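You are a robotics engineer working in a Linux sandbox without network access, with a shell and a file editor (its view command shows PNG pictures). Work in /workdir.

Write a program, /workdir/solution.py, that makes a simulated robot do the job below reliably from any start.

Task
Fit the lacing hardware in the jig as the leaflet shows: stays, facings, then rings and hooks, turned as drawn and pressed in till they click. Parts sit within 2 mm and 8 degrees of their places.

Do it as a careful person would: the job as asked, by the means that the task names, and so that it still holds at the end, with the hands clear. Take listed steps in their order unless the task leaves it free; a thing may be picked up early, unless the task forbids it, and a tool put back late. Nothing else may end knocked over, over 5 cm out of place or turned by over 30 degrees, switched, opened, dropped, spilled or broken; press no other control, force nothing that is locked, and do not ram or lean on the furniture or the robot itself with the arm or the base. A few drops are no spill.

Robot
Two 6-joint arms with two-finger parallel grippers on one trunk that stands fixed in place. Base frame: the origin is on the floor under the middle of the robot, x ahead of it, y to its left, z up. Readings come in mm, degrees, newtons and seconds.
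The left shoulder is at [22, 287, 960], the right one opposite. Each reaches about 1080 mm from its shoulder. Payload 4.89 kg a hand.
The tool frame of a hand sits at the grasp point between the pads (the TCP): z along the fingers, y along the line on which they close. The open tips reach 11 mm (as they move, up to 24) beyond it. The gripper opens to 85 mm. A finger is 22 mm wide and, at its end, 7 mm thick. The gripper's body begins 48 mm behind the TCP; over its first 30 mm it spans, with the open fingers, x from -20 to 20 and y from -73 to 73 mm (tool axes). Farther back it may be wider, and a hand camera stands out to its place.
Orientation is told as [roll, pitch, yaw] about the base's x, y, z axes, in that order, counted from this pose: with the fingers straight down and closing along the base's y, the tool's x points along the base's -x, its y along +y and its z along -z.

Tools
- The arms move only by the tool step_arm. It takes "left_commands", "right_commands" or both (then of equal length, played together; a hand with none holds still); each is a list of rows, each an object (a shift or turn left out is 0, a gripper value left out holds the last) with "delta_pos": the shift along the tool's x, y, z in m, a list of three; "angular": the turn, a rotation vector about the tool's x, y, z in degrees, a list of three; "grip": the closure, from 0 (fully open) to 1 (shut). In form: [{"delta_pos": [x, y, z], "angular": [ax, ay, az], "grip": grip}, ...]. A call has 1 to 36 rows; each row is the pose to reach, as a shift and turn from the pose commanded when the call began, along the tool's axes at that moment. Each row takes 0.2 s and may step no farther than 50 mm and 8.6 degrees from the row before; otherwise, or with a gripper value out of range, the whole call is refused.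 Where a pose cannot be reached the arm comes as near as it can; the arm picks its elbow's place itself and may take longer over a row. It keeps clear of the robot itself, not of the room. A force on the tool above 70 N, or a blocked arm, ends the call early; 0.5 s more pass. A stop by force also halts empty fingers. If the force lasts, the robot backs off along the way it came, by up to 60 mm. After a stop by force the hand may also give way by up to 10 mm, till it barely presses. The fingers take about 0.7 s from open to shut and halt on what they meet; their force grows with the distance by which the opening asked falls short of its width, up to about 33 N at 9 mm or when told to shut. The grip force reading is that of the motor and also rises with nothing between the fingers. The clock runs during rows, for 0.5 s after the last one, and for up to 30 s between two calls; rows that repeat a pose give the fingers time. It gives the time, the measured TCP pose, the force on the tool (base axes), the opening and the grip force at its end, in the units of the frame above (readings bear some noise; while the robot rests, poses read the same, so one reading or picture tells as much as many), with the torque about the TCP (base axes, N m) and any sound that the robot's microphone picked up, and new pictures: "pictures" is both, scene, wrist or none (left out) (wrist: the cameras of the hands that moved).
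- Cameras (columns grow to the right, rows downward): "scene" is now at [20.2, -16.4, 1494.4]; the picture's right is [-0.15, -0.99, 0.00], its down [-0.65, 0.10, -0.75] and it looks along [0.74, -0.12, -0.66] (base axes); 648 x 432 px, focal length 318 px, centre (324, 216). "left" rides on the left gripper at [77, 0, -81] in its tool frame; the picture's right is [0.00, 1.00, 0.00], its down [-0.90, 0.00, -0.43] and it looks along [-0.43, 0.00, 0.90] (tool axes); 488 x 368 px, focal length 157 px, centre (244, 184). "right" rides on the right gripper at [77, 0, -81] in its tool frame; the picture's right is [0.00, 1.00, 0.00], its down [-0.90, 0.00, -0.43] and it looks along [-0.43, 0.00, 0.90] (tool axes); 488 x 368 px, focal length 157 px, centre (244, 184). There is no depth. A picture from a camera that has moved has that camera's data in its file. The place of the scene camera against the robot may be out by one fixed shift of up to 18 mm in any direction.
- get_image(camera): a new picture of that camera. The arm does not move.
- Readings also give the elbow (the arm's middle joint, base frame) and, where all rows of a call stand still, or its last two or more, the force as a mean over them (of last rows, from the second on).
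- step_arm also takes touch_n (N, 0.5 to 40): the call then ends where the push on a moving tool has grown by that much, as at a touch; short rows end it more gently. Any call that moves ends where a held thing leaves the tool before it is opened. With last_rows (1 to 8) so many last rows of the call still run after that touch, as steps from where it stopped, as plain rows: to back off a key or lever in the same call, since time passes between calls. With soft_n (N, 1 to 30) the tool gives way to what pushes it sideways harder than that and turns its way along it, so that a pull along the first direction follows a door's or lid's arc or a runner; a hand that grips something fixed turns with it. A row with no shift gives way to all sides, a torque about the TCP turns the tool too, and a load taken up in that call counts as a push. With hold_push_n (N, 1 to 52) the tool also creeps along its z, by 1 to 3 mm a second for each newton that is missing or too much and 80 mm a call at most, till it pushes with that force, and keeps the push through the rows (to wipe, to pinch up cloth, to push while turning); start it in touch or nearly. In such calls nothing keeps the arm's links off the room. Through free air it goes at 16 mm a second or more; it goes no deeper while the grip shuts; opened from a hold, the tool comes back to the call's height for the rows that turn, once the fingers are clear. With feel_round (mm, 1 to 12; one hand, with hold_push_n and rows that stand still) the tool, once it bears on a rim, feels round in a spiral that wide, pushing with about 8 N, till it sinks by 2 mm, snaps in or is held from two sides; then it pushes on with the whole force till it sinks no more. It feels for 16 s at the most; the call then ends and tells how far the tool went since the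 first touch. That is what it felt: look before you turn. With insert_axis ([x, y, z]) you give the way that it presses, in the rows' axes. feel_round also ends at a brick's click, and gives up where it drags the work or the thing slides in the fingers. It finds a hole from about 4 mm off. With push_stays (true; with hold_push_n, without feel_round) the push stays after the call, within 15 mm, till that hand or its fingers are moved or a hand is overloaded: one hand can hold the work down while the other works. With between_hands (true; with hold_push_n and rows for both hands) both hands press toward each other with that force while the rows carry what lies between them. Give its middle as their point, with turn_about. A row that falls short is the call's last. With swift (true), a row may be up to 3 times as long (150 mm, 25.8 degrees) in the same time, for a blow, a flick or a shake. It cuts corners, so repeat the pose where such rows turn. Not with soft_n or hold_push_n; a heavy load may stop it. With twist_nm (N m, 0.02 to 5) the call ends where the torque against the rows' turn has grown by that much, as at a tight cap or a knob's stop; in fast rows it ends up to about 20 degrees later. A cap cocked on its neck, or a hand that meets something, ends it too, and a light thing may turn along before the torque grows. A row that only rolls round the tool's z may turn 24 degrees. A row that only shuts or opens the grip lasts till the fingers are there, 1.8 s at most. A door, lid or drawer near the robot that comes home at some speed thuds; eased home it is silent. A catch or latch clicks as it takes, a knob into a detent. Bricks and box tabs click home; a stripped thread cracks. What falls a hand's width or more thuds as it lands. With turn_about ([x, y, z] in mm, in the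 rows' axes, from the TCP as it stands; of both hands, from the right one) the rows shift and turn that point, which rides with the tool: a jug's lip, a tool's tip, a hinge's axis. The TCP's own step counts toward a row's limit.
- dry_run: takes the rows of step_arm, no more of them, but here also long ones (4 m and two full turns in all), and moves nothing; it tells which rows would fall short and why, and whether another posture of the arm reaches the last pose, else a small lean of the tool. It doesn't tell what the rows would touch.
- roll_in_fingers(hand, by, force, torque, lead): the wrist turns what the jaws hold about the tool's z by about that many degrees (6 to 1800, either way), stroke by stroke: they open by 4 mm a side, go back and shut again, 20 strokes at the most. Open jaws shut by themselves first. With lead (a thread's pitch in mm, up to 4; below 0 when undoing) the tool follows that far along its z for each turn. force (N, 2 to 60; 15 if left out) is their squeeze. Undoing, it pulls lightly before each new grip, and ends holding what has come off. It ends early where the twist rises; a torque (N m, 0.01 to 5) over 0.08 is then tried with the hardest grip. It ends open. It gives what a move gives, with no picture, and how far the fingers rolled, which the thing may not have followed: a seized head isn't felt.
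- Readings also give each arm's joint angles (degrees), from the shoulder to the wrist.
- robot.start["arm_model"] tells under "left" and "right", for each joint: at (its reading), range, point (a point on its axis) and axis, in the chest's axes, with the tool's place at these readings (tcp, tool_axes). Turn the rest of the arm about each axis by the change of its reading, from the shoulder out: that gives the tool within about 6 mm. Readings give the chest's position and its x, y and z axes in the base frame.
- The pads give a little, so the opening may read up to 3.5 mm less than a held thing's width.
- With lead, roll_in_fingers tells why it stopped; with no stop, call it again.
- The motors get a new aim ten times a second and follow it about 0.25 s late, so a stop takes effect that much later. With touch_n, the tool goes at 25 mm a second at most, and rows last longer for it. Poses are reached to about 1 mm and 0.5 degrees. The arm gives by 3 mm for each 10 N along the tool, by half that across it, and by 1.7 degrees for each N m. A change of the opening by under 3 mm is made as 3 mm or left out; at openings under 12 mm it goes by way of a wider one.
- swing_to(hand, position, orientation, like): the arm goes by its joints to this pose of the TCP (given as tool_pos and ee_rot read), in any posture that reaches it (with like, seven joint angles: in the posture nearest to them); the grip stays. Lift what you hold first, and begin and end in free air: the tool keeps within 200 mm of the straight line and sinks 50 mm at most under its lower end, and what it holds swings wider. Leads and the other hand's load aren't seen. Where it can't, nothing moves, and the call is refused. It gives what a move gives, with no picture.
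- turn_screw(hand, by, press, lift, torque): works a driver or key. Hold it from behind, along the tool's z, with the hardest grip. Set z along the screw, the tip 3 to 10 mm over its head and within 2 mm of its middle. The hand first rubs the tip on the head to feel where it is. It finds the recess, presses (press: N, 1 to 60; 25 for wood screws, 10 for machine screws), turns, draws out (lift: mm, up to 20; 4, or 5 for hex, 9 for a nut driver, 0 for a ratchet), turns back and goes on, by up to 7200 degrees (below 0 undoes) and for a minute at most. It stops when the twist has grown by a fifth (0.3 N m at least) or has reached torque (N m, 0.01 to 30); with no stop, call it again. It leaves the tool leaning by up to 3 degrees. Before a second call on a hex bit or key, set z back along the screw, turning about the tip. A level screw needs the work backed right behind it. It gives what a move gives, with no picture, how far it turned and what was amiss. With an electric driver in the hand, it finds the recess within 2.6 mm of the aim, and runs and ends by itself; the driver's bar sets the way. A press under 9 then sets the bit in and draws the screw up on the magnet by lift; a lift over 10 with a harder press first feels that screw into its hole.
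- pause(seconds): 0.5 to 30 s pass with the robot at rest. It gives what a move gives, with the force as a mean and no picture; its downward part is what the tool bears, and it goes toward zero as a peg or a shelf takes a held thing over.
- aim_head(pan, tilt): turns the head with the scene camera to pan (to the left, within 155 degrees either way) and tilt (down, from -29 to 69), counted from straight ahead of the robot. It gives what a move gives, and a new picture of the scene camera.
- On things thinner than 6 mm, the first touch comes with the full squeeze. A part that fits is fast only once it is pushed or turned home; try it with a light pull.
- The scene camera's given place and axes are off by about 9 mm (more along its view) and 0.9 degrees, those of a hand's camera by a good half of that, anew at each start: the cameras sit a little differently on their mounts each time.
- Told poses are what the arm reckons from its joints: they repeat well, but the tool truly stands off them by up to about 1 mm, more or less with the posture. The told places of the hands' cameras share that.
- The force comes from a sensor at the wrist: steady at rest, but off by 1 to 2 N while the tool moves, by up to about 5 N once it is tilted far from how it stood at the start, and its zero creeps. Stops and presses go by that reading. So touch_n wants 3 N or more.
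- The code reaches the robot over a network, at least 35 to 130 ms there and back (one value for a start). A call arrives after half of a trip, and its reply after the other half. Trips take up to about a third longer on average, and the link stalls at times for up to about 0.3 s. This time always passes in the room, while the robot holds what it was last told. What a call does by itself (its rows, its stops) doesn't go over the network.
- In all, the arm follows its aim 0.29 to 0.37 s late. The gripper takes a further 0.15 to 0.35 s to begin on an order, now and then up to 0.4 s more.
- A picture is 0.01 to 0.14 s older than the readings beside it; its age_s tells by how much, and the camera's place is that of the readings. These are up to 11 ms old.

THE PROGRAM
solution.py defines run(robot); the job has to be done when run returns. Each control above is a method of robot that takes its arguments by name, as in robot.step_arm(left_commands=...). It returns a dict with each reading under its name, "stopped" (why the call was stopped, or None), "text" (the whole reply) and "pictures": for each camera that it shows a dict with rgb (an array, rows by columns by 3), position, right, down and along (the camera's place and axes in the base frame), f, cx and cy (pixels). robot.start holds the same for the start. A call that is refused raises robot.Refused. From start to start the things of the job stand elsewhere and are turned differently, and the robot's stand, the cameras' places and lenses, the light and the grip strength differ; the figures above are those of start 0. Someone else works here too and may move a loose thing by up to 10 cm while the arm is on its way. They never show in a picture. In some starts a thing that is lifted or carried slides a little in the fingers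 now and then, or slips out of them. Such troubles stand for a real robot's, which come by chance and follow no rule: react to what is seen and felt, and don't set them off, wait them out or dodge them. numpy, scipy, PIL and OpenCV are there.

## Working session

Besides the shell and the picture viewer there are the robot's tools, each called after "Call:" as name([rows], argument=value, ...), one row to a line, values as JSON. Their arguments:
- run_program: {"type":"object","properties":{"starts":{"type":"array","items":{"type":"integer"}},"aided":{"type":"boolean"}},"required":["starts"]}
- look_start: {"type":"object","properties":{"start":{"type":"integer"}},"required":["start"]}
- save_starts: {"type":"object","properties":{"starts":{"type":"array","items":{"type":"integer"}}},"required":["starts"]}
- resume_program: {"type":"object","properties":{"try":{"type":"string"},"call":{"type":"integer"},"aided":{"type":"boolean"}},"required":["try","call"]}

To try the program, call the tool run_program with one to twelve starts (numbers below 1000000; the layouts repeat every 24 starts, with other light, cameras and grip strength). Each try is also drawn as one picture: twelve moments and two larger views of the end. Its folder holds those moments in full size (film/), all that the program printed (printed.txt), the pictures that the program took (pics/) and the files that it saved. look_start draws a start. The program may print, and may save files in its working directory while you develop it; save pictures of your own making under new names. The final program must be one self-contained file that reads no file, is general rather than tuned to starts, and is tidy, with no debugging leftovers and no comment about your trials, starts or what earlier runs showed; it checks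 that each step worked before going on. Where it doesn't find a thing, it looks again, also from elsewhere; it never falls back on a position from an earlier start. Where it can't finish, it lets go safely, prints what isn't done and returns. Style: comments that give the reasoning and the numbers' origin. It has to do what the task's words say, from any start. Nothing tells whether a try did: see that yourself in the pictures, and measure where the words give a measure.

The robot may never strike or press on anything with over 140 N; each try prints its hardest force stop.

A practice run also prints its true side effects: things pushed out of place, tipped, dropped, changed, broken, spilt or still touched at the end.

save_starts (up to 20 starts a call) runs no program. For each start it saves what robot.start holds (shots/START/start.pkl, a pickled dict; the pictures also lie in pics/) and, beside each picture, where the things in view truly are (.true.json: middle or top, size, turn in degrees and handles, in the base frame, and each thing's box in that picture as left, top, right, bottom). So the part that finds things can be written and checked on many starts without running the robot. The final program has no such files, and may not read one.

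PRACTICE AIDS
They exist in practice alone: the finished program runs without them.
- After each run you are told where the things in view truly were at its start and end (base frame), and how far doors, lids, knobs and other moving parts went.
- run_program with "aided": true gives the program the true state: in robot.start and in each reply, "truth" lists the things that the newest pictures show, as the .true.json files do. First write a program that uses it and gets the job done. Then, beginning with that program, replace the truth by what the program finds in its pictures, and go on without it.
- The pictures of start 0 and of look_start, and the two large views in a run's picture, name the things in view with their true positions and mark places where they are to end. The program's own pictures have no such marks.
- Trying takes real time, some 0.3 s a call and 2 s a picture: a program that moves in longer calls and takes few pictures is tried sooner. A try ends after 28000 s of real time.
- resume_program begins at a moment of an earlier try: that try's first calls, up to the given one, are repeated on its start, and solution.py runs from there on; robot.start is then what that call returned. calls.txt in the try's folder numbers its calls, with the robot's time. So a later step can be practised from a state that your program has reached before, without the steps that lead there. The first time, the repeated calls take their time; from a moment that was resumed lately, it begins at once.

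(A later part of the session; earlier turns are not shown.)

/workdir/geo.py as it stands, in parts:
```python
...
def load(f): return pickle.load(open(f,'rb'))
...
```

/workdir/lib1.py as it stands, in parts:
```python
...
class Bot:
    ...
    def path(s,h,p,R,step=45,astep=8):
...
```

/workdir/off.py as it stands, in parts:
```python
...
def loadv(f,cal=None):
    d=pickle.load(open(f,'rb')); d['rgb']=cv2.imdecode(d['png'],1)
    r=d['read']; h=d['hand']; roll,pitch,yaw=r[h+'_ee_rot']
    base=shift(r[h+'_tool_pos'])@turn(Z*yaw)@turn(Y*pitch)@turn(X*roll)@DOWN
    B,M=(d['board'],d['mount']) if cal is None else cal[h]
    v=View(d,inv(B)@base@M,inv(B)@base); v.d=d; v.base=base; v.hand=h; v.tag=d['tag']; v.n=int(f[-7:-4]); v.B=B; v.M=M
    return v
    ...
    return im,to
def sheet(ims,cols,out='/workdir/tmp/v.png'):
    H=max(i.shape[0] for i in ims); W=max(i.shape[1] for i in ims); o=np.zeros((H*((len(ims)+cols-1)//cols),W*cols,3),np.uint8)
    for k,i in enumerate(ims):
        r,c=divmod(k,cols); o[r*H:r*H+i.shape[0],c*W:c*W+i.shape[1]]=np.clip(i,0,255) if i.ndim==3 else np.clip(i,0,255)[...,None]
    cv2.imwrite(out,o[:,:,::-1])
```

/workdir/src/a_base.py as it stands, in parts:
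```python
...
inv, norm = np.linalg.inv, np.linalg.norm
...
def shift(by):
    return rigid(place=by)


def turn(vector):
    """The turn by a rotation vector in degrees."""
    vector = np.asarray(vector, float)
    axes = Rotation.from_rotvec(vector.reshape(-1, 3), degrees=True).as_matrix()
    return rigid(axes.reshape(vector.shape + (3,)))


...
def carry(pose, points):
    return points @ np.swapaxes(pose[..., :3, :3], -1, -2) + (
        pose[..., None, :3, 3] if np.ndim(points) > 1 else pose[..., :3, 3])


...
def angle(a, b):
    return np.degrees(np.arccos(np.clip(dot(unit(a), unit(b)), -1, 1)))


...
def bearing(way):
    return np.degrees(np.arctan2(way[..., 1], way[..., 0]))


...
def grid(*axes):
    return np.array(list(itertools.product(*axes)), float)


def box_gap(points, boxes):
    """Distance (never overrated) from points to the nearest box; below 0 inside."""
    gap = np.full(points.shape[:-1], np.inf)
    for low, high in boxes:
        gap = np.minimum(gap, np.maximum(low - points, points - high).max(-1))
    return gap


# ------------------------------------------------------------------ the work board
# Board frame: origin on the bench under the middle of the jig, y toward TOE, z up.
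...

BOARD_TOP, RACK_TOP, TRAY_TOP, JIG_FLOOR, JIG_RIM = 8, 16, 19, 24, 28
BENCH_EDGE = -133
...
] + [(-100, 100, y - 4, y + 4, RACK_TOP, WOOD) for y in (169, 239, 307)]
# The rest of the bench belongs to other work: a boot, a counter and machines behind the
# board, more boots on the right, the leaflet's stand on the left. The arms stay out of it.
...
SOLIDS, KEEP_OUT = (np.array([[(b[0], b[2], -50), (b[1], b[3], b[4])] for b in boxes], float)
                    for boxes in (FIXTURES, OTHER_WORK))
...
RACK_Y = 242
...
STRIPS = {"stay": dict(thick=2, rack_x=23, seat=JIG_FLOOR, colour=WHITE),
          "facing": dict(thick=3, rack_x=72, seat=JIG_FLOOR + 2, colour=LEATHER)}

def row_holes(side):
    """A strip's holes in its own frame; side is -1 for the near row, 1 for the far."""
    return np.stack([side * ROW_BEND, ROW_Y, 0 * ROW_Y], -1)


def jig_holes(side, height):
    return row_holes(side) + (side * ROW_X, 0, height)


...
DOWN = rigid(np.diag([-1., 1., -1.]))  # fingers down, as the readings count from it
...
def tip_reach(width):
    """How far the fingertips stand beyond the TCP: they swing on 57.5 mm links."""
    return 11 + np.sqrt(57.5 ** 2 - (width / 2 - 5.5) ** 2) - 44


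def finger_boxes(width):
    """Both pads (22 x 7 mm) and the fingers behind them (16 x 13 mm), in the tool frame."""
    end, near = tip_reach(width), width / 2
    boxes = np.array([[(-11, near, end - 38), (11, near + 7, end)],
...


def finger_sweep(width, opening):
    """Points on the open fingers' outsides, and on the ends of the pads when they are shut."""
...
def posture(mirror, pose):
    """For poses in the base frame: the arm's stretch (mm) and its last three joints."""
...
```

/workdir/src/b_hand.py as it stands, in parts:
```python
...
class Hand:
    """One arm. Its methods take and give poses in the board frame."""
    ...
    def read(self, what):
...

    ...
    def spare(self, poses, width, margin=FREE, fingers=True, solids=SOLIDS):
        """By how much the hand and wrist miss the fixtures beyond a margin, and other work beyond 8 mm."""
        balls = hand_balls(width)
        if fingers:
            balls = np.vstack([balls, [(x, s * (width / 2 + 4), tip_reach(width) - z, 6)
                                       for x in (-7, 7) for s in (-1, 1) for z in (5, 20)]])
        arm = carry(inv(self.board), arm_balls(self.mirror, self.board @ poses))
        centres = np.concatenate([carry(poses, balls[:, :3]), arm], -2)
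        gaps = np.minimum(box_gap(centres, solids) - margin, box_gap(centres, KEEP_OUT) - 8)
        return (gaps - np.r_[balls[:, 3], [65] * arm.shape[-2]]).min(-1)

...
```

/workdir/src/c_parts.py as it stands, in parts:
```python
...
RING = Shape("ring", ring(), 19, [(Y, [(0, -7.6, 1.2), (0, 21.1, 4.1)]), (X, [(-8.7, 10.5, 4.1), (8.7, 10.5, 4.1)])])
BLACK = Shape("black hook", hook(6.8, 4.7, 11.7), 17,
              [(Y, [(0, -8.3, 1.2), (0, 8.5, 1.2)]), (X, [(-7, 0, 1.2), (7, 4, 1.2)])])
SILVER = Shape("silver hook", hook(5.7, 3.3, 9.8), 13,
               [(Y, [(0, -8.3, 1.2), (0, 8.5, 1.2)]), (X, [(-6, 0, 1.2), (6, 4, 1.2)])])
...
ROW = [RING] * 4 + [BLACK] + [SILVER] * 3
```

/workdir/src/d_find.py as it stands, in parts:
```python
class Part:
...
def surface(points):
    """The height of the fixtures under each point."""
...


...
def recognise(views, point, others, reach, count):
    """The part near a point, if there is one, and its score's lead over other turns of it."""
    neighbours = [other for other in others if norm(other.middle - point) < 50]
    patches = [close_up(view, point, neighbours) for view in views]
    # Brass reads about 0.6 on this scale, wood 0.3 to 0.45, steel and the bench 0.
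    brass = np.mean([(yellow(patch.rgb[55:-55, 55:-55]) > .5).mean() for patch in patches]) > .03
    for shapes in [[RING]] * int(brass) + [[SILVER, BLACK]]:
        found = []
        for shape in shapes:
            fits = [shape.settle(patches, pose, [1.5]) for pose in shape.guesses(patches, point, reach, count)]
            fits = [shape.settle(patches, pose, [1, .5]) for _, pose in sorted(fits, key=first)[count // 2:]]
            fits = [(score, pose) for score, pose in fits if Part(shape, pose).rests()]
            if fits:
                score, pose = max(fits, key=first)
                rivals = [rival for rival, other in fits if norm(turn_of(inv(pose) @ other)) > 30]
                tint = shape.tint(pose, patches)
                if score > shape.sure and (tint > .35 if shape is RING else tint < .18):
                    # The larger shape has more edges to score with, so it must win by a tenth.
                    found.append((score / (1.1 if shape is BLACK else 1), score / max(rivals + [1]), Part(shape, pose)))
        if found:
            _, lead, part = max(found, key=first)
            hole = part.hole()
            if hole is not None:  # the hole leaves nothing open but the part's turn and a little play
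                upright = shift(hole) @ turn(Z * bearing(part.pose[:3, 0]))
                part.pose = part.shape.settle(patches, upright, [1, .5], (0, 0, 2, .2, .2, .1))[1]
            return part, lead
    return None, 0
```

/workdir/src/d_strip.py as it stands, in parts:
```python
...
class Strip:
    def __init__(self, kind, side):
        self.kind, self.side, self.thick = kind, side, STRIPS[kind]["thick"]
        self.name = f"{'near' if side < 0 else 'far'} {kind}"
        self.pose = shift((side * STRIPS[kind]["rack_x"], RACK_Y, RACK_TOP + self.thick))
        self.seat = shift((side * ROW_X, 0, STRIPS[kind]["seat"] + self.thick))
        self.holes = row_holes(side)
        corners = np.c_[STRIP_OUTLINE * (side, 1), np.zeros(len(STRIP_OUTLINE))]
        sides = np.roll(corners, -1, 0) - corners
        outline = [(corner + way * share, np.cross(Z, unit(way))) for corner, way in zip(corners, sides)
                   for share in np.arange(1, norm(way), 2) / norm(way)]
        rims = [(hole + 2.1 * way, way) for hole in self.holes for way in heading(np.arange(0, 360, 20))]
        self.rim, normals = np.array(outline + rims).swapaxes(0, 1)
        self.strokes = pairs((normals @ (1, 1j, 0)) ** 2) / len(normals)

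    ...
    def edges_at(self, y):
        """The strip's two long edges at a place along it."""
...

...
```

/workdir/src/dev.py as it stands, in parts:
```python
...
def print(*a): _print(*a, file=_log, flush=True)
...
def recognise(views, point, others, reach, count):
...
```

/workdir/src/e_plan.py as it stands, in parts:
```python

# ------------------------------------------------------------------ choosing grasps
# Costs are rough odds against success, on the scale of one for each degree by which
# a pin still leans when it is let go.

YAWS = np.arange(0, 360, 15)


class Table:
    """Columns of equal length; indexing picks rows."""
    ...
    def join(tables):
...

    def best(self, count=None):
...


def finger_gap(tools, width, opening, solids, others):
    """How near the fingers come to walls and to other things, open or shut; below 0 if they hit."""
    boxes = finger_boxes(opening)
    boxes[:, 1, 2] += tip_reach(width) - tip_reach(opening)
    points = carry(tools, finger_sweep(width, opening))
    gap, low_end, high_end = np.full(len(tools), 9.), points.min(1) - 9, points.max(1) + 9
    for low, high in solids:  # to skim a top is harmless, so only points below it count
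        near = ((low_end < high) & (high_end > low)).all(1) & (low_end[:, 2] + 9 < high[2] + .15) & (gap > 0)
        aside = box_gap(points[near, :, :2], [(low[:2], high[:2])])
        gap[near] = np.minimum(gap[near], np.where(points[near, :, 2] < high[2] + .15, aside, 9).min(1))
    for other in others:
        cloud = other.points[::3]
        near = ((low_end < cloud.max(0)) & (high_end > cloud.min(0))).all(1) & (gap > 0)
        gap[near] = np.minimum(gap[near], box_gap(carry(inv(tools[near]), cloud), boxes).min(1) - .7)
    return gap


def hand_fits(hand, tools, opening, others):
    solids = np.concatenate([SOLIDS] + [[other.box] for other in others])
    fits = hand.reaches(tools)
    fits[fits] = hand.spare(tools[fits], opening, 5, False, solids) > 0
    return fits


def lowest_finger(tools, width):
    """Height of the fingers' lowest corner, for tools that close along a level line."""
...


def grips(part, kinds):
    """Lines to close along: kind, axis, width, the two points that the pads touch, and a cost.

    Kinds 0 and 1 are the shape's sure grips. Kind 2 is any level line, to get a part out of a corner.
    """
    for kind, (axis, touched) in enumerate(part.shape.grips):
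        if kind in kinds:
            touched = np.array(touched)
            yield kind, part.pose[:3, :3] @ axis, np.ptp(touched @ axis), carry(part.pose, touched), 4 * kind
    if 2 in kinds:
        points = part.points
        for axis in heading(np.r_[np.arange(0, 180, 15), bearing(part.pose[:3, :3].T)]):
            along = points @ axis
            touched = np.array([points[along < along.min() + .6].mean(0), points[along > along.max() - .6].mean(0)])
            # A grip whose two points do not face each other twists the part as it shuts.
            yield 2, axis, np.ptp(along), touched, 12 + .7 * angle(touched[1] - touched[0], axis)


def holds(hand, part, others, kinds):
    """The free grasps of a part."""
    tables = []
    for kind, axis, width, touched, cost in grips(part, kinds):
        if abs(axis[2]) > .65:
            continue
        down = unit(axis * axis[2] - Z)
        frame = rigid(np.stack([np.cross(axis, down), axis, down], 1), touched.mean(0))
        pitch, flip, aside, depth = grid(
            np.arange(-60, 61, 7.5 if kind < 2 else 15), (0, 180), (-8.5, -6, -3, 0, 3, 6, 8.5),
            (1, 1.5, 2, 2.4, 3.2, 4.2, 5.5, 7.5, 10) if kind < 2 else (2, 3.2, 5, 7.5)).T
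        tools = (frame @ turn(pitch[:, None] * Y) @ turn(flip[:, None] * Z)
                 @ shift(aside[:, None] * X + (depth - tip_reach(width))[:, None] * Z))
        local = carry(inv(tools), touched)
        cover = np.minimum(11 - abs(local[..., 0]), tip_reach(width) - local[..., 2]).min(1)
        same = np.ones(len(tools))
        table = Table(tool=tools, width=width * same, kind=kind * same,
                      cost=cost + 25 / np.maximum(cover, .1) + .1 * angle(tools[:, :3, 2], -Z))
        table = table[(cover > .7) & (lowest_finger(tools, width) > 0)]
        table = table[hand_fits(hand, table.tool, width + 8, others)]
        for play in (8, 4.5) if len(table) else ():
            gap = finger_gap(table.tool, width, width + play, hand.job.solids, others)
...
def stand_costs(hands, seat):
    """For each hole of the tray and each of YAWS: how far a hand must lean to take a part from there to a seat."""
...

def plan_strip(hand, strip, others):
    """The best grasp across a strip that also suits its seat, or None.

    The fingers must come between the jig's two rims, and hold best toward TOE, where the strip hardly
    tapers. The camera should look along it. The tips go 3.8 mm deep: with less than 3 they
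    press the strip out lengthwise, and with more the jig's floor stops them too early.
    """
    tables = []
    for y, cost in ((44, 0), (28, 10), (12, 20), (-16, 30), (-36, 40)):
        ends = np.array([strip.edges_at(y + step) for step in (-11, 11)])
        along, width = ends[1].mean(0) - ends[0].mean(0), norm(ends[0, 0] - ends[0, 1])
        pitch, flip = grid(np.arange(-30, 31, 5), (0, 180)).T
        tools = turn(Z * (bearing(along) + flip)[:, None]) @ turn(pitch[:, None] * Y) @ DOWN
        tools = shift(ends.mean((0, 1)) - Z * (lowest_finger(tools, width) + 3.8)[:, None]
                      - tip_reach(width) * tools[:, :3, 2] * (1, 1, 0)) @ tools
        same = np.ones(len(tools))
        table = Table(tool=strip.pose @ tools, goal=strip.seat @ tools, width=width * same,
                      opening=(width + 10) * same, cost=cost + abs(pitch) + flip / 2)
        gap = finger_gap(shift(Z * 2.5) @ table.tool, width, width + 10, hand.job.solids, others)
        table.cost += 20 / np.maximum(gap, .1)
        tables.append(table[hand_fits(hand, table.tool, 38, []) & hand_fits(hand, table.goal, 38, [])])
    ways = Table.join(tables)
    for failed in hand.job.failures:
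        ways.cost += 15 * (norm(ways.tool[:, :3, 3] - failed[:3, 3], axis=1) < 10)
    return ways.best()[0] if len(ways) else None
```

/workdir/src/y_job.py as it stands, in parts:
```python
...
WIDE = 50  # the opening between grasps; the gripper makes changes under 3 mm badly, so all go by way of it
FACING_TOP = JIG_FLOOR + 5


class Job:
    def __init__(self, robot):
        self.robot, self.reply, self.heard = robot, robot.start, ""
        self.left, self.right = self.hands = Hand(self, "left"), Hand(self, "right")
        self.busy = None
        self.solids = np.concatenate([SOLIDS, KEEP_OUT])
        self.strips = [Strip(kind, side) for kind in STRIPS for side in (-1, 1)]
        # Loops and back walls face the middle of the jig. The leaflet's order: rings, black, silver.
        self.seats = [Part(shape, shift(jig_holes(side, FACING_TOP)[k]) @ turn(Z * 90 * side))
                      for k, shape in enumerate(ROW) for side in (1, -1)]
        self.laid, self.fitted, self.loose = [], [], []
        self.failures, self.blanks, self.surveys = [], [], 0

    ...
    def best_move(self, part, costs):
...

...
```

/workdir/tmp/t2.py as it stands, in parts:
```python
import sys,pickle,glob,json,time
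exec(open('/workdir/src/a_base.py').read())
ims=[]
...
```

```bash
cd /workdir && cat pl.py | head -40; cat > tmp/a4.py <<'E'
from off import *
exec(open('src/y_job.py').read())
def fake(run,name='seat0.pkl'):
    st=pickle.load(open(f'runs/{run}/{name}','rb'))
    job=Job.__new__(Job); job.__dict__.update(st['job'])
    job.hands=[]
    for d in st['hands']:
        h=Hand.__new__(Hand); h.__dict__.update(d); h.job=job; job.hands.append(h)
    job.left,job.right=job.hands
    S={s.name:s for s in (RING,BLACK,SILVER)}
    job.loose=[Part(S[n],p) for n,p in st['loose']]; job.busy=st['busy'] and getattr(job,st['busy'])
    job.seats = [Part(shape, shift(jig_holes(side, FACING_TOP)[k]) @ turn(Z * 90 * side)) for k, shape in enumerate(ROW) for side in (1, -1)]
    job.fitted=[]
    return job
if __name__=='__main__':
    job=fake('016_start0'); V=[loadv(f'runs/016_start0/v{n:03d}.pkl') for n in (62,63)]
    pt=np.array([-107.3,-201.6,5.7]); oth=[p for p in job.loose if norm(p.middle-pt)>8]
    part,_=recognise(V,pt,oth,10,8); job.loose=oth+[part]
    c,h,w=job.best_move(part,stand_costs(job.hands,job.seats[-1].pose)); print(c,w.tool,w.opening)
    B=finger_boxes(w.opening)
    for back in (0,1,2,3,4,6):
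        T=w.tool@shift(-Z*back)
        print(back,T[:3,3],[round(box_gap(carry(T,grid(*[np.linspace(a,b,15) for a,b in zip(*b)])),SOLIDS).min(),2) for b in B], round(box_gap(carry(inv(T),part.points),B).min(),2))
E
PYTHONPATH=$PYTHONPATH:. python3 tmp/a4.py
```

```text
from pe import *
class FJ: pass
def fake(run):
    st=pickle.load(open(f'runs/{run}/cal.pkl','rb')); hs=[]; j=FJ(); j.solids=np.concatenate([SOLIDS,KEEP_OUT]); j.failures=[]
    for d in st['hands']:
        h=Hand.__new__(Hand); h.__dict__.update(d); h.job=j; hs.append(h)
    return hs
if __name__=='__main__':
  H=pickle.load(open('tmp/hyp.pkl','rb')); C=cases()+cases('009')
  for run in sys.argv[1:]:
    hs=fake(run); parts=[Part(KIND[o['name'][:3]],H[r,k][0][1]) for r,k,o,vs in C if r==run]
    seat=shift((31,84,29))@turn(Z*90); SC=stand_costs(hs,seat); print(run,hs[0].board[:2,3],SC.min(1))
    for p in parts:
        h=p.hole()
        if h is not None: p.pose=shift(h)@turn(Z*bearing(p.pose[:3,0]))
    for p in parts:
        others=[o for o in parts if o is not p]; t0=time.time()
        hc=SC.copy()
        hc[box_gap(TRAY_HOLES,[o.box for o in others])<12]=np.inf
        out=f"{p.shape.name[:3]} {p.middle.round()} t{angle(p.pose[:3,2],Z):.0f}"
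        if p.hole() is not None:
            for h in hs:
                w=plan_fitting(h,p,others,seat)
                if w is not None: out+=f" | {h.name} fit cost {w.cost:.0f} lean {w.lean:.0f} op {w.opening-w.width}"
        else:
          for kinds in ([0,1],[2]):
            W=[(h,plan_move(h,p,others,kinds,hc)) for h in hs[::-1]]
            for h,w in W:
                if w is not None: out+=f" | {h.name[0]} k{w.kind:.0f} c{w.cost:.0f} pk{angle(w.tool[:3,2],-Z):.0f} pl{w.pitch} ln{w.lean:.0f} s{w.sink:.1f} {'AIM' if w.aimed else 'lay'} h{w.hole}"
        print(out,f'{time.time()-t0:.1f}s',flush=True)
42.0521878487812 [[  -0.79    0.12   -0.6  -100.48]
 [   0.09    0.99    0.09 -202.7 ]
 [   0.61    0.01   -0.79   29.77]
 [   0.      0.      0.      1.  ]] 24.8
0 [-100.48 -202.7    29.77] [np.float64(0.23), np.float64(2.21), np.float64(1.99), np.float64(4.53)] 4.1
1 [ -99.88 -202.79   30.56] [np.float64(0.5), np.float64(1.61), np.float64(2.71), np.float64(4.61)] 4.1
2 [ -99.28 -202.88   31.36] [np.float64(-0.1), np.float64(2.21), np.float64(2.21), np.float64(4.01)] 4.1
3 [ -98.67 -202.96   32.15] [np.float64(0.44), np.float64(2.08), np.float64(2.18), np.float64(4.67)] 4.1
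4 [ -98.07 -203.05   32.94] [np.float64(0.33), np.float64(1.71), np.float64(2.64), np.float64(4.49)] 4.1
6 [ -96.87 -203.22   34.53] [np.float64(0.67), np.float64(1.95), np.float64(2.37), np.float64(4.8)] 4.1
```

```bash
cd /workdir && cp -r src tmp/src_backup2 && cat > tmp/ed.py <<'E'
def sub(p,a,b):
    p='/workdir/src/'+p; s=open(p).read(); assert s.count(a)==1,(p,s.count(a),a); open(p,'w').write(s.replace(a,b))
def between(p,a,z,b):
    p='/workdir/src/'+p; s=open(p).read(); assert s.count(a)==1,(p,s.count(a),a); i=s.index(a); j=s.index(z,i+1) if z else len(s); open(p,'w').write(s[:i]+b+s[j:])
E
python3 - <<'E'
import sys; sys.path.insert(0,'/workdir/tmp')
from ed import *
between('a_base.py','def box_gap','\n\n# ------','''def box_gap(points, boxes):
    """Distance from points to the nearest box; below 0 inside."""
    gap = np.full(points.shape[:-1], np.inf)
    for low, high in boxes:
        x, y, *z = np.moveaxis(np.maximum(low - points, points - high), -1, 0)
        most = np.maximum.reduce([x, y, *z])
        gap = np.minimum(gap, np.where(most < 0, most, np.sqrt(sum(np.maximum(out, 0) ** 2 for out in (x, y, *z)))))
    return gap
''')
between('a_base.py','# The rest of the bench','SOLIDS, KEEP_OUT','''# The rest of the bench belongs to other work: a boot, a counter and machines behind the board,
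# more boots on the right, and on the left the leaflet, which leans back. The arms stay out of it.
OTHER_WORK = [(176, 600, -180, 150, 160), (198, 600, -900, 900, 4), (203, 600, -900, 900, 75),
              (300, 600, -900, 900, 330), (-10, 600, -900, -520, 160), (-100, 600, 380, 900, 70),
              (-58, 110, 380, 900, 140), (-19, 110, 380, 900, 205), (18, 110, 380, 900, 267)]
''')
# planner
between('e_plan.py','def finger_gap','def hand_fits','''def top_edges(low, high):
    corners = np.array([(low[0], low[1]), (high[0], low[1]), high[:2], (low[0], high[1]), low[:2]])
    points = np.vstack([np.linspace(a, b, int(norm(b - a) / 2)) for a, b in zip(corners, corners[1:])])
    return np.c_[points, np.full(len(points), high[2])]


def finger_gap(tools, width, opening, solids, others):
    """How near the fingers come to walls and to other things, open or shut; below 0 if they hit."""
    boxes = finger_boxes(opening)
    boxes[:, 1, 2] += tip_reach(width) - tip_reach(opening)
    points = carry(tools, finger_sweep(width, opening))
    gap, low_end, high_end = np.full(len(tools), 9.), points.min(1) - 9, points.max(1) + 9

    def miss(near, cloud, margin):
        near = near & (gap > 0)
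        cloud = cloud[box_gap(cloud, [(low_end[near].min(0), high_end[near].max(0))]) < 0] if near.any() else []
        if len(cloud):
            gap[near] = np.minimum(gap[near], box_gap(carry(inv(tools[near]), cloud), boxes).min(1) - margin)

    for low, high in solids:  # to skim a top is harmless, so only points below it count
        near = ((low_end < high) & (high_end > low)).all(1) & (low_end[:, 2] + 9 < high[2]) & (gap > 0)
        aside = box_gap(points[near, :, :2], [(low[:2], high[:2])])
        gap[near] = np.minimum(gap[near], np.where(points[near, :, 2] < high[2], aside, 9).min(1))
        miss(near, top_edges(low, high), 0)
    for other in others:
        cloud = other.points[::3]
        miss(((low_end < cloud.max(0)) & (high_end > cloud.min(0))).all(1), cloud, .7)
    return gap


''')
between('e_plan.py','        pitch, flip, aside, depth = grid(','        local = carry(inv(tools), touched)','''        pitch, flip, aside = grid(np.arange(-60, 61, 7.5 if kind < 2 else 15), (0, 180), np.linspace(-8.4, 8.4, 7)).T
        tools = (frame @ turn(pitch[:, None] * Y) @ turn(flip[:, None] * Z)
                 @ shift(aside[:, None] * X - tip_reach(width) * Z))
        # The plates are thin, so besides some set depths come those at which the tips just skim what is below.
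        lowest = carry(tools, finger_sweep(width, width + 8))[..., 2].min(1)
        skims = [(lowest - ground - SKIM) / -tools[:, 2, 2] for ground in set(surface(touched)) | set(grounds)]
        depths = np.array(skims + [np.full(len(tools), depth) for depth in (1.6, 2.6, 4.2, 7.5)])
        tools = (tools @ shift(depths[..., None] * Z))[depths < 11]
''')
sub('e_plan.py','''    tables = []
    for kind, axis, width, touched, cost in grips(part, kinds):''','''    tables, grounds = [], [FACING_TOP] * int(on_jig(part))
    for kind, axis, width, touched, cost in grips(part, kinds):''')
sub('e_plan.py','YAWS = np.arange(0, 360, 15)\n','YAWS = np.arange(0, 360, 15)\nSKIM = .2  # the least gap between a fingertip and what is below it\n')
sub('e_plan.py','def grips(part','''def on_jig(part):
    return surface(part.middle) >= JIG_FLOOR


def grips(part''')
between('e_plan.py','def plan_strip',None,'''def plan_strip(hand, strip, others):
    """The best grasp across a strip, with the pose to lay it down in: its seat, or else the rack; or None.

    In the jig the fingers must come between the two rims. They hold best toward TOE, where the strip
    hardly tapers, and the camera should look along it. The tips go 3.8 mm deep if they can: with less
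    than 3 they tend to press the strip out, and with more the jig's floor stops them too early.
    """
    tables = []
    for y in np.arange(-76, 81, 12):
        ends = np.array([strip.edges_at(y + step) for step in (-11, 11)])
        along, width = ends[1].mean(0) - ends[0].mean(0), norm(ends[0, 0] - ends[0, 1])
        pitch, flip, depth, rack = grid(np.arange(-30, 31, 5), (0, 180), (3.8, 2.9, 2.3, 1.8), (0, 1)).T
        tools = turn(Z * (bearing(along) + flip)[:, None]) @ turn(pitch[:, None] * Y) @ DOWN
        tools = shift(ends.mean((0, 1)) - Z * (lowest_finger(tools, width) + depth)[:, None]
                      - tip_reach(width) * tools[:, :3, 2] * (1, 1, 0)) @ tools
        same, pose = np.ones(len(tools)), np.array([strip.seat, strip.home])[rack.astype(int)]
        table = Table(tool=strip.pose @ tools, goal=pose @ tools, pose=pose, width=width * same,
                      opening=(width + 10) * same,
                      cost=abs(y - 44) / 2 + abs(pitch) + flip / 2 + 40 * (3.8 - depth) ** 2 + 120 * rack)
        table = table[hand_fits(hand, table.tool, width + 10, []) & hand_fits(hand, table.goal, width + 10, [])]
        if len(table):
            gap = np.minimum(finger_gap(table.tool, width, width + 10, hand.job.solids, others),
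                             finger_gap(shift(2.2 * Z) @ table.goal, width, width + 10, hand.job.solids, []))
            table.cost += 20 / np.maximum(gap, .1)
            tables.append(table[gap > .5])
    ways = Table.join(tables) if tables else []
    for failed in hand.job.failures if tables else ():
        ways.cost += 15 * (norm(ways.tool[:, :3, 3] - failed[:3, 3], axis=1) < 10)
    return ways.best()[0] if len(ways) else None
''')
sub('d_strip.py','self.pose = shift((side * STRIPS[kind]["rack_x"]','self.pose = self.home = shift((side * STRIPS[kind]["rack_x"]')
sub('d_find.py','(0, 0, 2, .2, .2, .1)','(0, 0, 2, .2, .2, 0)')
sub('a_base.py','BOARD_TOP, RACK_TOP, TRAY_TOP, JIG_FLOOR, JIG_RIM = 8, 16, 19, 24, 28','BOARD_TOP, RACK_TOP, TRAY_TOP, JIG_FLOOR, JIG_RIM, FACING_TOP = 8, 16, 19, 24, 28, 29')
sub('y_job.py','FACING_TOP = JIG_FLOOR + 5\n','')
E
cat > tmp/a5.py <<'E'
from a4 import *
job=fake('016_start0'); job.solids=np.concatenate([SOLIDS,KEEP_OUT]); job.failures=[]; job.loose=[]
for x in (682,732,782,832,860):
  for y in (-120,-70,-20,30,80):
    for h in job.hands: h.board=shift((x,y,760))
    out=f'{x} {y}'; t0=time.time()
    for kind in STRIPS:
        for side in (-1,1):
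            s=Strip(kind,side); out+=' |'
            for h in job.hands:
                w=plan_strip(h,s,[])
                out+=f' {h.name[0]}' + ('-' if w is None else f'{w.cost:.0f}/y{(inv(s.pose)@w.tool@shift(Z*24))[1,3]:.0f}/p{angle(w.tool[:3,2],-Z):.0f}')
    print(out,f'{(time.time()-t0)/8:.2f}s')
E
PYTHONPATH=$PYTHONPATH:. python3 tmp/a5.py
```

```text
682 -120 | l4/y44/p0 r4/y44/p0 | l10/y44/p5 r4/y44/p0 | l4/y44/p0 r4/y44/p0 | l158/y32/p30 r8/y32/p0 0.15s
682 -70 | l4/y44/p0 r4/y44/p0 | l4/y44/p0 r4/y44/p0 | l4/y44/p0 r4/y44/p0 | l38/y32/p30 r18/y44/p15 0.18s
682 -20 | l4/y44/p0 r8/y32/p0 | l4/y44/p0 r18/y32/p10 | l4/y44/p0 r4/y44/p0 | l32/y44/p30 r27/y44/p25 0.16s
682 30 | l4/y44/p0 r18/y32/p10 | l4/y44/p0 r27/y44/p25 | l4/y44/p0 r8/y32/p0 | l32/y44/p30 r45/y20/p30 0.14s
682 80 | l4/y44/p0 r27/y44/p25 | l4/y44/p0 r45/y20/p30 | l4/y44/p0 r18/y44/p15 | l27/y44/p25 r125/y-76/p30 0.14s
732 -120 | l4/y44/p0 r4/y44/p0 | l10/y44/p5 r8/y32/p0 | l4/y44/p0 r4/y44/p0 | l158/y32/p30 r18/y44/p15 0.16s
732 -70 | l4/y44/p0 r4/y44/p0 | l4/y44/p0 r18/y32/p10 | l4/y44/p0 r4/y44/p0 | l158/y32/p30 r32/y44/p30 0.14s
732 -20 | l4/y44/p0 r18/y32/p10 | l4/y44/p0 r27/y44/p25 | l4/y44/p0 r8/y32/p0 | l32/y44/p30 r63/y-16/p30 0.14s
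732 30 | l4/y44/p0 r27/y44/p25 | l4/y44/p0 r45/y20/p30 | l4/y44/p0 r18/y44/p15 | l32/y44/p30 r- 0.12s
732 80 | l4/y44/p0 r45/y20/p30 | l4/y44/p0 r325/y-76/p30 | l4/y44/p0 r27/y44/p25 | l27/y44/p25 r- 0.12s
782 -120 | l4/y44/p0 r8/y32/p0 | l10/y44/p5 r19/y44/p15 | l4/y44/p0 r4/y44/p0 | l158/y32/p30 r45/y20/p30 0.14s
782 -70 | l4/y44/p0 r18/y32/p10 | l4/y44/p0 r32/y44/p30 | l4/y44/p0 r4/y44/p0 | l152/y44/p30 r- 0.15s
782 -20 | l4/y44/p0 r27/y44/p25 | l4/y44/p0 r63/y-16/p30 | l4/y44/p0 r18/y44/p15 | l152/y44/p30 r- 0.13s
782 30 | l4/y44/p0 r45/y20/p30 | l4/y44/p0 r- | l4/y44/p0 r27/y44/p25 | l32/y44/p30 r- 0.12s
782 80 | l4/y44/p0 r68/y-28/p30 | l4/y44/p0 r- | l4/y44/p0 r45/y20/p30 | l27/y44/p25 r- 0.11s
832 -120 | l4/y44/p0 r19/y44/p15 | l124/y44/p0 r45/y20/p30 | l4/y44/p0 r8/y32/p0 | l- r- 0.12s
832 -70 | l4/y44/p0 r32/y44/p30 | l25/y20/p10 r- | l4/y44/p0 r18/y44/p15 | l- r- 0.10s
832 -20 | l4/y44/p0 r58/y-28/p20 | l4/y44/p0 r- | l4/y44/p0 r27/y44/p25 | l152/y44/p30 r- 0.11s
832 30 | l4/y44/p0 r68/y-28/p30 | l4/y44/p0 r- | l4/y44/p0 r45/y20/p30 | l152/y44/p30 r- 0.11s
832 80 | l4/y44/p0 r320/y-76/p25 | l4/y44/p0 r- | l4/y44/p0 r68/y-28/p30 | l27/y44/p25 r- 0.10s
860 -120 | l10/y44/p5 r27/y44/p25 | l124/y44/p0 r- | l9/y44/p5 r13/y44/p10 | l- r- 0.09s
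860 -70 | l4/y44/p0 r45/y20/p30 | l124/y44/p0 r- | l4/y44/p0 r22/y44/p20 | l- r- 0.12s
860 -20 | l4/y44/p0 r68/y-28/p30 | l59/y-28/p20 r- | l4/y44/p0 r38/y32/p30 | l- r- 0.11s
860 30 | l4/y44/p0 r209/y-52/p30 | l4/y44/p0 r- | l4/y44/p0 r63/y-16/p30 | l152/y44/p30 r- 0.10s
860 80 | l4/y44/p0 r- | l4/y44/p0 r- | l4/y44/p0 r107/y-40/p30 | l147/y44/p25 r- 0.11s
```

```bash
cd /workdir && python3 - <<'E'
import sys; sys.path.insert(0,'/workdir/tmp')
from ed import *
between('a_base.py','# The rest of the bench','SOLIDS, KEEP_OUT','''# The rest of the bench belongs to other work: a boot, a counter and machines behind the
# board, more boots on the right, the leaflet's stand on the left. The arms stay out of it.
OTHER_WORK = [(176, 600, -180, 150, 160), (198, 600, -900, 900, 4), (203, 600, -900, 900, 75),
              (300, 600, -900, 900, 330), (-10, 600, -900, -520, 160), (-100, 600, 380, 900, 40),
              (40, 110, 380, 900, 200)]
LEAFLET_FOOT, LEAFLET_TOP = np.array([(-93, 380, 0), (57, 380, 267)])  # the near edge of the leaning card
''')
sub('a_base.py','def row_holes(side):','''def other_work_gap(points):
    """Distance from points to the things that are no part of the job."""
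    edge = LEAFLET_TOP - LEAFLET_FOOT
    off = points - LEAFLET_FOOT - edge * np.clip((points - LEAFLET_FOOT) @ edge / (edge @ edge), 0, 1)[..., None]
    return np.minimum(box_gap(points, KEEP_OUT), norm(np.minimum(off, (np.inf, 0, np.inf)), axis=-1))


def row_holes(side):''')
sub('b_hand.py','box_gap(centres, KEEP_OUT) - 8','other_work_gap(centres) - 8')
sub('d_strip.py','self.pose = self.home = shift((side * STRIPS[kind]["rack_x"], RACK_Y, RACK_TOP + self.thick))','''self.pose = shift((side * STRIPS[kind]["rack_x"], RACK_Y, RACK_TOP + self.thick))
        # The first strip's place on the rack is free for all, and within reach of both arms.
        self.relay = shift((-STRIPS["stay"]["rack_x"], RACK_Y, RACK_TOP + self.thick))''')
sub('e_plan.py','strip.home','strip.relay')
sub('e_plan.py','''        table = table[hand_fits(hand, table.tool, width + 10, [])''','''        table = table[norm(pose[:, :3, 3] - strip.pose[:3, 3], axis=1) > 5 * rack - 1]
        table = table[hand_fits(hand, table.tool, width + 10, [])''')
E
cat >> tmp/a5.py <<'E'
    for kind in STRIPS:
        s=Strip(kind,1)
        if min([w.cost for w in [plan_strip(h,s,[]) for h in job.hands] if w is not None]+[999])>70:
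            s.pose=s.relay; print('   relay',kind,[w and round(w.cost) for w in [plan_strip(h,s,[]) for h in job.hands]] if 0 else [None if w is None else round(w.cost) for w in [plan_strip(h,s,[]) for h in job.hands]])
E
PYTHONPATH=$PYTHONPATH:. python3 tmp/a5.py
```

```text
682 -120 | l4/y44/p0 r4/y44/p0 | l4/y44/p0 r4/y44/p0 | l4/y44/p0 r4/y44/p0 | l152/y44/p30 r8/y32/p0 0.32s
682 -70 | l4/y44/p0 r4/y44/p0 | l4/y44/p0 r4/y44/p0 | l4/y44/p0 r4/y44/p0 | l32/y44/p30 r18/y44/p15 0.34s
682 -20 | l4/y44/p0 r8/y32/p0 | l4/y44/p0 r18/y32/p10 | l4/y44/p0 r4/y44/p0 | l4/y44/p0 r27/y44/p25 0.34s
682 30 | l4/y44/p0 r18/y32/p10 | l4/y44/p0 r27/y44/p25 | l4/y44/p0 r8/y32/p0 | l4/y44/p0 r45/y20/p30 0.26s
682 80 | l4/y44/p0 r27/y44/p25 | l4/y44/p0 r45/y20/p30 | l4/y44/p0 r18/y44/p15 | l4/y44/p0 r125/y-76/p30 0.21s
732 -120 | l4/y44/p0 r4/y44/p0 | l4/y44/p0 r8/y32/p0 | l4/y44/p0 r4/y44/p0 | l152/y44/p30 r18/y44/p15 0.25s
732 -70 | l4/y44/p0 r4/y44/p0 | l4/y44/p0 r18/y32/p10 | l4/y44/p0 r4/y44/p0 | l74/y-4/p15 r32/y44/p30 0.24s
732 -20 | l4/y44/p0 r18/y32/p10 | l4/y44/p0 r27/y44/p25 | l4/y44/p0 r8/y32/p0 | l4/y44/p0 r63/y-16/p30 0.23s
732 30 | l4/y44/p0 r27/y44/p25 | l4/y44/p0 r45/y20/p30 | l4/y44/p0 r18/y44/p15 | l4/y44/p0 r- 0.21s
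732 80 | l4/y44/p0 r45/y20/p30 | l4/y44/p0 r325/y-76/p30 | l4/y44/p0 r27/y44/p25 | l4/y44/p0 r- 0.19s
782 -120 | l4/y44/p0 r8/y32/p0 | l4/y44/p0 r19/y44/p15 | l4/y44/p0 r4/y44/p0 | l152/y44/p30 r45/y20/p30 0.22s
782 -70 | l4/y44/p0 r18/y32/p10 | l4/y44/p0 r32/y44/p30 | l4/y44/p0 r4/y44/p0 | l40/y44/p5 r- 0.20s
782 -20 | l4/y44/p0 r27/y44/p25 | l4/y44/p0 r63/y-16/p30 | l4/y44/p0 r18/y44/p15 | l4/y44/p0 r- 0.12s
782 30 | l4/y44/p0 r45/y20/p30 | l4/y44/p0 r- | l4/y44/p0 r27/y44/p25 | l4/y44/p0 r- 0.11s
782 80 | l4/y44/p0 r68/y-28/p30 | l4/y44/p0 r- | l4/y44/p0 r45/y20/p30 | l4/y44/p0 r- 0.11s
832 -120 | l4/y44/p0 r19/y44/p15 | l124/y44/p0 r45/y20/p30 | l4/y44/p0 r8/y32/p0 | l- r- 0.10s
   relay facing [69, 22]
832 -70 | l4/y44/p0 r32/y44/p30 | l25/y20/p10 r- | l4/y44/p0 r18/y44/p15 | l129/y44/p5 r- 0.09s
   relay facing [18, 32]
832 -20 | l4/y44/p0 r58/y-28/p20 | l4/y44/p0 r- | l4/y44/p0 r27/y44/p25 | l4/y44/p0 r- 0.10s
832 30 | l4/y44/p0 r68/y-28/p30 | l4/y44/p0 r- | l4/y44/p0 r45/y20/p30 | l4/y44/p0 r- 0.10s
832 80 | l4/y44/p0 r- | l4/y44/p0 r- | l4/y44/p0 r68/y-28/p30 | l4/y44/p0 r- 0.10s
860 -120 | l10/y44/p5 r27/y44/p25 | l124/y44/p0 r- | l9/y44/p5 r13/y44/p10 | l- r- 0.19s
   relay stay [None, 32]
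   relay facing [None, 32]
860 -70 | l4/y44/p0 r45/y20/p30 | l124/y44/p0 r- | l4/y44/p0 r22/y44/p20 | l129/y44/p5 r- 0.17s
   relay stay [69, 63]
   relay facing [69, 63]
860 -20 | l4/y44/p0 r68/y-28/p30 | l59/y-28/p20 r- | l4/y44/p0 r38/y32/p30 | l82/y-52/p25 r- 0.17s
   relay facing [18, None]
860 30 | l4/y44/p0 r- | l4/y44/p0 r- | l4/y44/p0 r63/y-16/p30 | l4/y44/p0 r- 0.19s
860 80 | l4/y44/p0 r- | l4/y44/p0 r- | l4/y44/p0 r107/y-40/p30 | l4/y44/p0 r- 0.09s
```

```bash
cd /workdir && python3 - <<'E'
import sys; sys.path.insert(0,'/workdir/tmp')
from ed import *
sub('e_plan.py','grid(np.arange(-30, 31, 5), (0, 180), (3.8','grid(np.arange(-45, 46, 5), (0, 180), (3.8')
sub('e_plan.py','cost=abs(y - 44) / 2 + abs(pitch) + flip / 2','cost=abs(y - 44) / 2 + pitch ** 2 / 25 + flip / 2')
E
sed -i 's/for x in (682,732,782,832,860)/for x in (782,832,842)/' tmp/a5.py; PYTHONPATH=$PYTHONPATH:. python3 tmp/a5.py
```

```text
782 -120 | l4/y44/p0 r5/y44/p5 | l4/y44/p0 r13/y44/p15 | l4/y44/p0 r4/y44/p0 | l158/y44/p30 r51/y20/p30 0.21s
782 -70 | l4/y44/p0 r12/y32/p10 | l4/y44/p0 r33/y32/p25 | l4/y44/p0 r4/y44/p0 | l36/y44/p5 r87/y-28/p35 0.21s
782 -20 | l4/y44/p0 r24/y32/p20 | l4/y44/p0 r64/y20/p35 | l4/y44/p0 r12/y44/p15 | l4/y44/p0 r- 0.19s
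782 30 | l4/y44/p0 r51/y-16/p20 | l4/y44/p0 r203/y-16/p45 | l4/y44/p0 r24/y32/p20 | l4/y44/p0 r- 0.18s
782 80 | l4/y44/p0 r74/y-28/p30 | l4/y44/p0 r- | l4/y44/p0 r47/y-28/p15 | l4/y44/p0 r- 0.17s
832 -120 | l4/y44/p0 r13/y44/p15 | l124/y44/p0 r51/y20/p30 | l4/y44/p0 r5/y44/p5 | l- r- 0.16s
   relay facing [75, 17]
832 -70 | l4/y44/p0 r31/y20/p20 | l19/y20/p10 r186/y20/p45 | l4/y44/p0 r12/y44/p15 | l125/y44/p5 r- 0.27s
   relay facing [12, 38]
832 -20 | l4/y44/p0 r54/y-28/p20 | l4/y44/p0 r- | l4/y44/p0 r24/y32/p20 | l4/y44/p0 r- 0.23s
832 30 | l4/y44/p0 r74/y-28/p30 | l4/y44/p0 r- | l4/y44/p0 r50/y-16/p20 | l4/y44/p0 r- 0.23s
832 80 | l4/y44/p0 r210/y-28/p45 | l4/y44/p0 r- | l4/y44/p0 r74/y-28/p30 | l4/y44/p0 r- 0.28s
842 -120 | l4/y44/p0 r17/y32/p15 | l124/y44/p0 r64/y20/p35 | l4/y44/p0 r5/y44/p5 | l- r- 0.28s
   relay facing [93, 18]
842 -70 | l4/y44/p0 r38/y44/p30 | l71/y-40/p25 r203/y-16/p45 | l4/y44/p0 r12/y44/p15 | l125/y44/p5 r- 0.26s
   relay stay [23, 44]
   relay facing [23, 44]
842 -20 | l4/y44/p0 r59/y-16/p25 | l4/y44/p0 r- | l4/y44/p0 r31/y20/p20 | l4/y44/p0 r- 0.26s
842 30 | l4/y44/p0 r87/y-28/p35 | l4/y44/p0 r- | l4/y44/p0 r54/y-28/p20 | l4/y44/p0 r- 0.23s
842 80 | l4/y44/p0 r- | l4/y44/p0 r- | l4/y44/p0 r74/y-28/p30 | l4/y44/p0 r- 0.22s
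```

```bash
cd /workdir && cat > tmp/a6.py <<'E'
from a4 import *
job=fake('016_start0')
for h in job.hands:
    h.board=shift((832,-120,760)); print(h.name)
    for lean in (0,8):
      for y in (44,8,-28,-52,-88):
        out=f'lean {lean} y {y:4}'
        for p in (-30,-15,0,10,20,30,45):
            T=shift((75,242+y,15))@turn(-lean*Y)@turn(p*X)@turn(Z*90)@DOWN@shift(-24*Z)
            st,b,sw,r=posture(h.mirror,h.board@T); out+=f' | p{p} {st:.0f} {h.spare(T[None],38,5,False)[0]:4.0f}'
        print(out)
E
PYTHONPATH=$PYTHONPATH:. python3 tmp/a6.py
```

```text
left
lean 0 y   44 | p-30 746  -52 | p-15 760  -39 | p0 778  -12 | p10 793  -19 | p20 808  -19 | p30 825    4 | p45 852   -5
lean 0 y    8 | p-30 752  -44 | p-15 768  -13 | p0 789  -17 | p10 806  -19 | p20 823    3 | p30 841   12 | p45 870  -24
lean 0 y  -28 | p-30 760  -28 | p-15 778  -19 | p0 802  -20 | p10 820   -1 | p20 839   32 | p30 858   12 | p45 890  -24
lean 0 y  -52 | p-30 765  -27 | p-15 785  -22 | p0 811  -14 | p10 830   16 | p20 850   23 | p30 871   12 | p45 903  -20
lean 0 y  -88 | p-30 775  -33 | p-15 797  -28 | p0 825    8 | p10 846   21 | p20 867   20 | p30 889   13 | p45 924  -20
lean 8 y   44 | p-30 714  -69 | p-15 724  -40 | p0 742   11 | p10 757    4 | p20 774   -0 | p30 794   14 | p45 825   -5
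lean 8 y    8 | p-30 721  -69 | p-15 733   -7 | p0 754    6 | p10 770    2 | p20 789   16 | p30 810   11 | p45 844  -24
lean 8 y  -28 | p-30 729  -37 | p-15 744    3 | p0 766    1 | p10 785   14 | p20 805   27 | p30 828   11 | p45 863  -24
lean 8 y  -52 | p-30 735  -13 | p-15 751   -1 | p0 776    5 | p10 795   25 | p20 817   22 | p30 840   11 | p45 877  -20
lean 8 y  -88 | p-30 745  -16 | p-15 764   -7 | p0 791   21 | p10 812   23 | p20 835   16 | p30 859    9 | p45 899  -20
right
lean 0 y   44 | p-30 1010  -52 | p-15 967  -39 | p0 925   16 | p10 898   36 | p20 874   33 | p30 853   24 | p45 831   -5
lean 0 y    8 | p-30 987  -44 | p-15 945   -6 | p0 905   31 | p10 879   29 | p20 856   27 | p30 837   12 | p45 815  -24
lean 0 y  -28 | p-30 964  -28 | p-15 924   29 | p0 885   34 | p10 861   37 | p20 840   32 | p30 821   12 | p45 800  -24
lean 0 y  -52 | p-30 949   -7 | p-15 910   36 | p0 873   33 | p10 850   27 | p20 829   23 | p30 811   12 | p45 791  -20
lean 0 y  -88 | p-30 928   24 | p-15 891   26 | p0 855   21 | p10 834   21 | p20 814   20 | p30 797   13 | p45 779  -20
lean 8 y   44 | p-30 983  -69 | p-15 937  -40 | p0 894   16 | p10 868   31 | p20 846   28 | p30 828   21 | p45 812   -5
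lean 8 y    8 | p-30 959  -69 | p-15 914   -7 | p0 873   26 | p10 849   24 | p20 827   22 | p30 810   11 | p45 795  -24
lean 8 y  -28 | p-30 935  -37 | p-15 893   24 | p0 853   29 | p10 830   32 | p20 810   27 | p30 794   11 | p45 780  -24
lean 8 y  -52 | p-30 920  -13 | p-15 879   31 | p0 841   28 | p10 818   25 | p20 799   22 | p30 784   11 | p45 770  -20
lean 8 y  -88 | p-30 898   19 | p-15 858   23 | p0 822   26 | p10 801   23 | p20 783   16 | p30 769    9 | p45 757  -20
```

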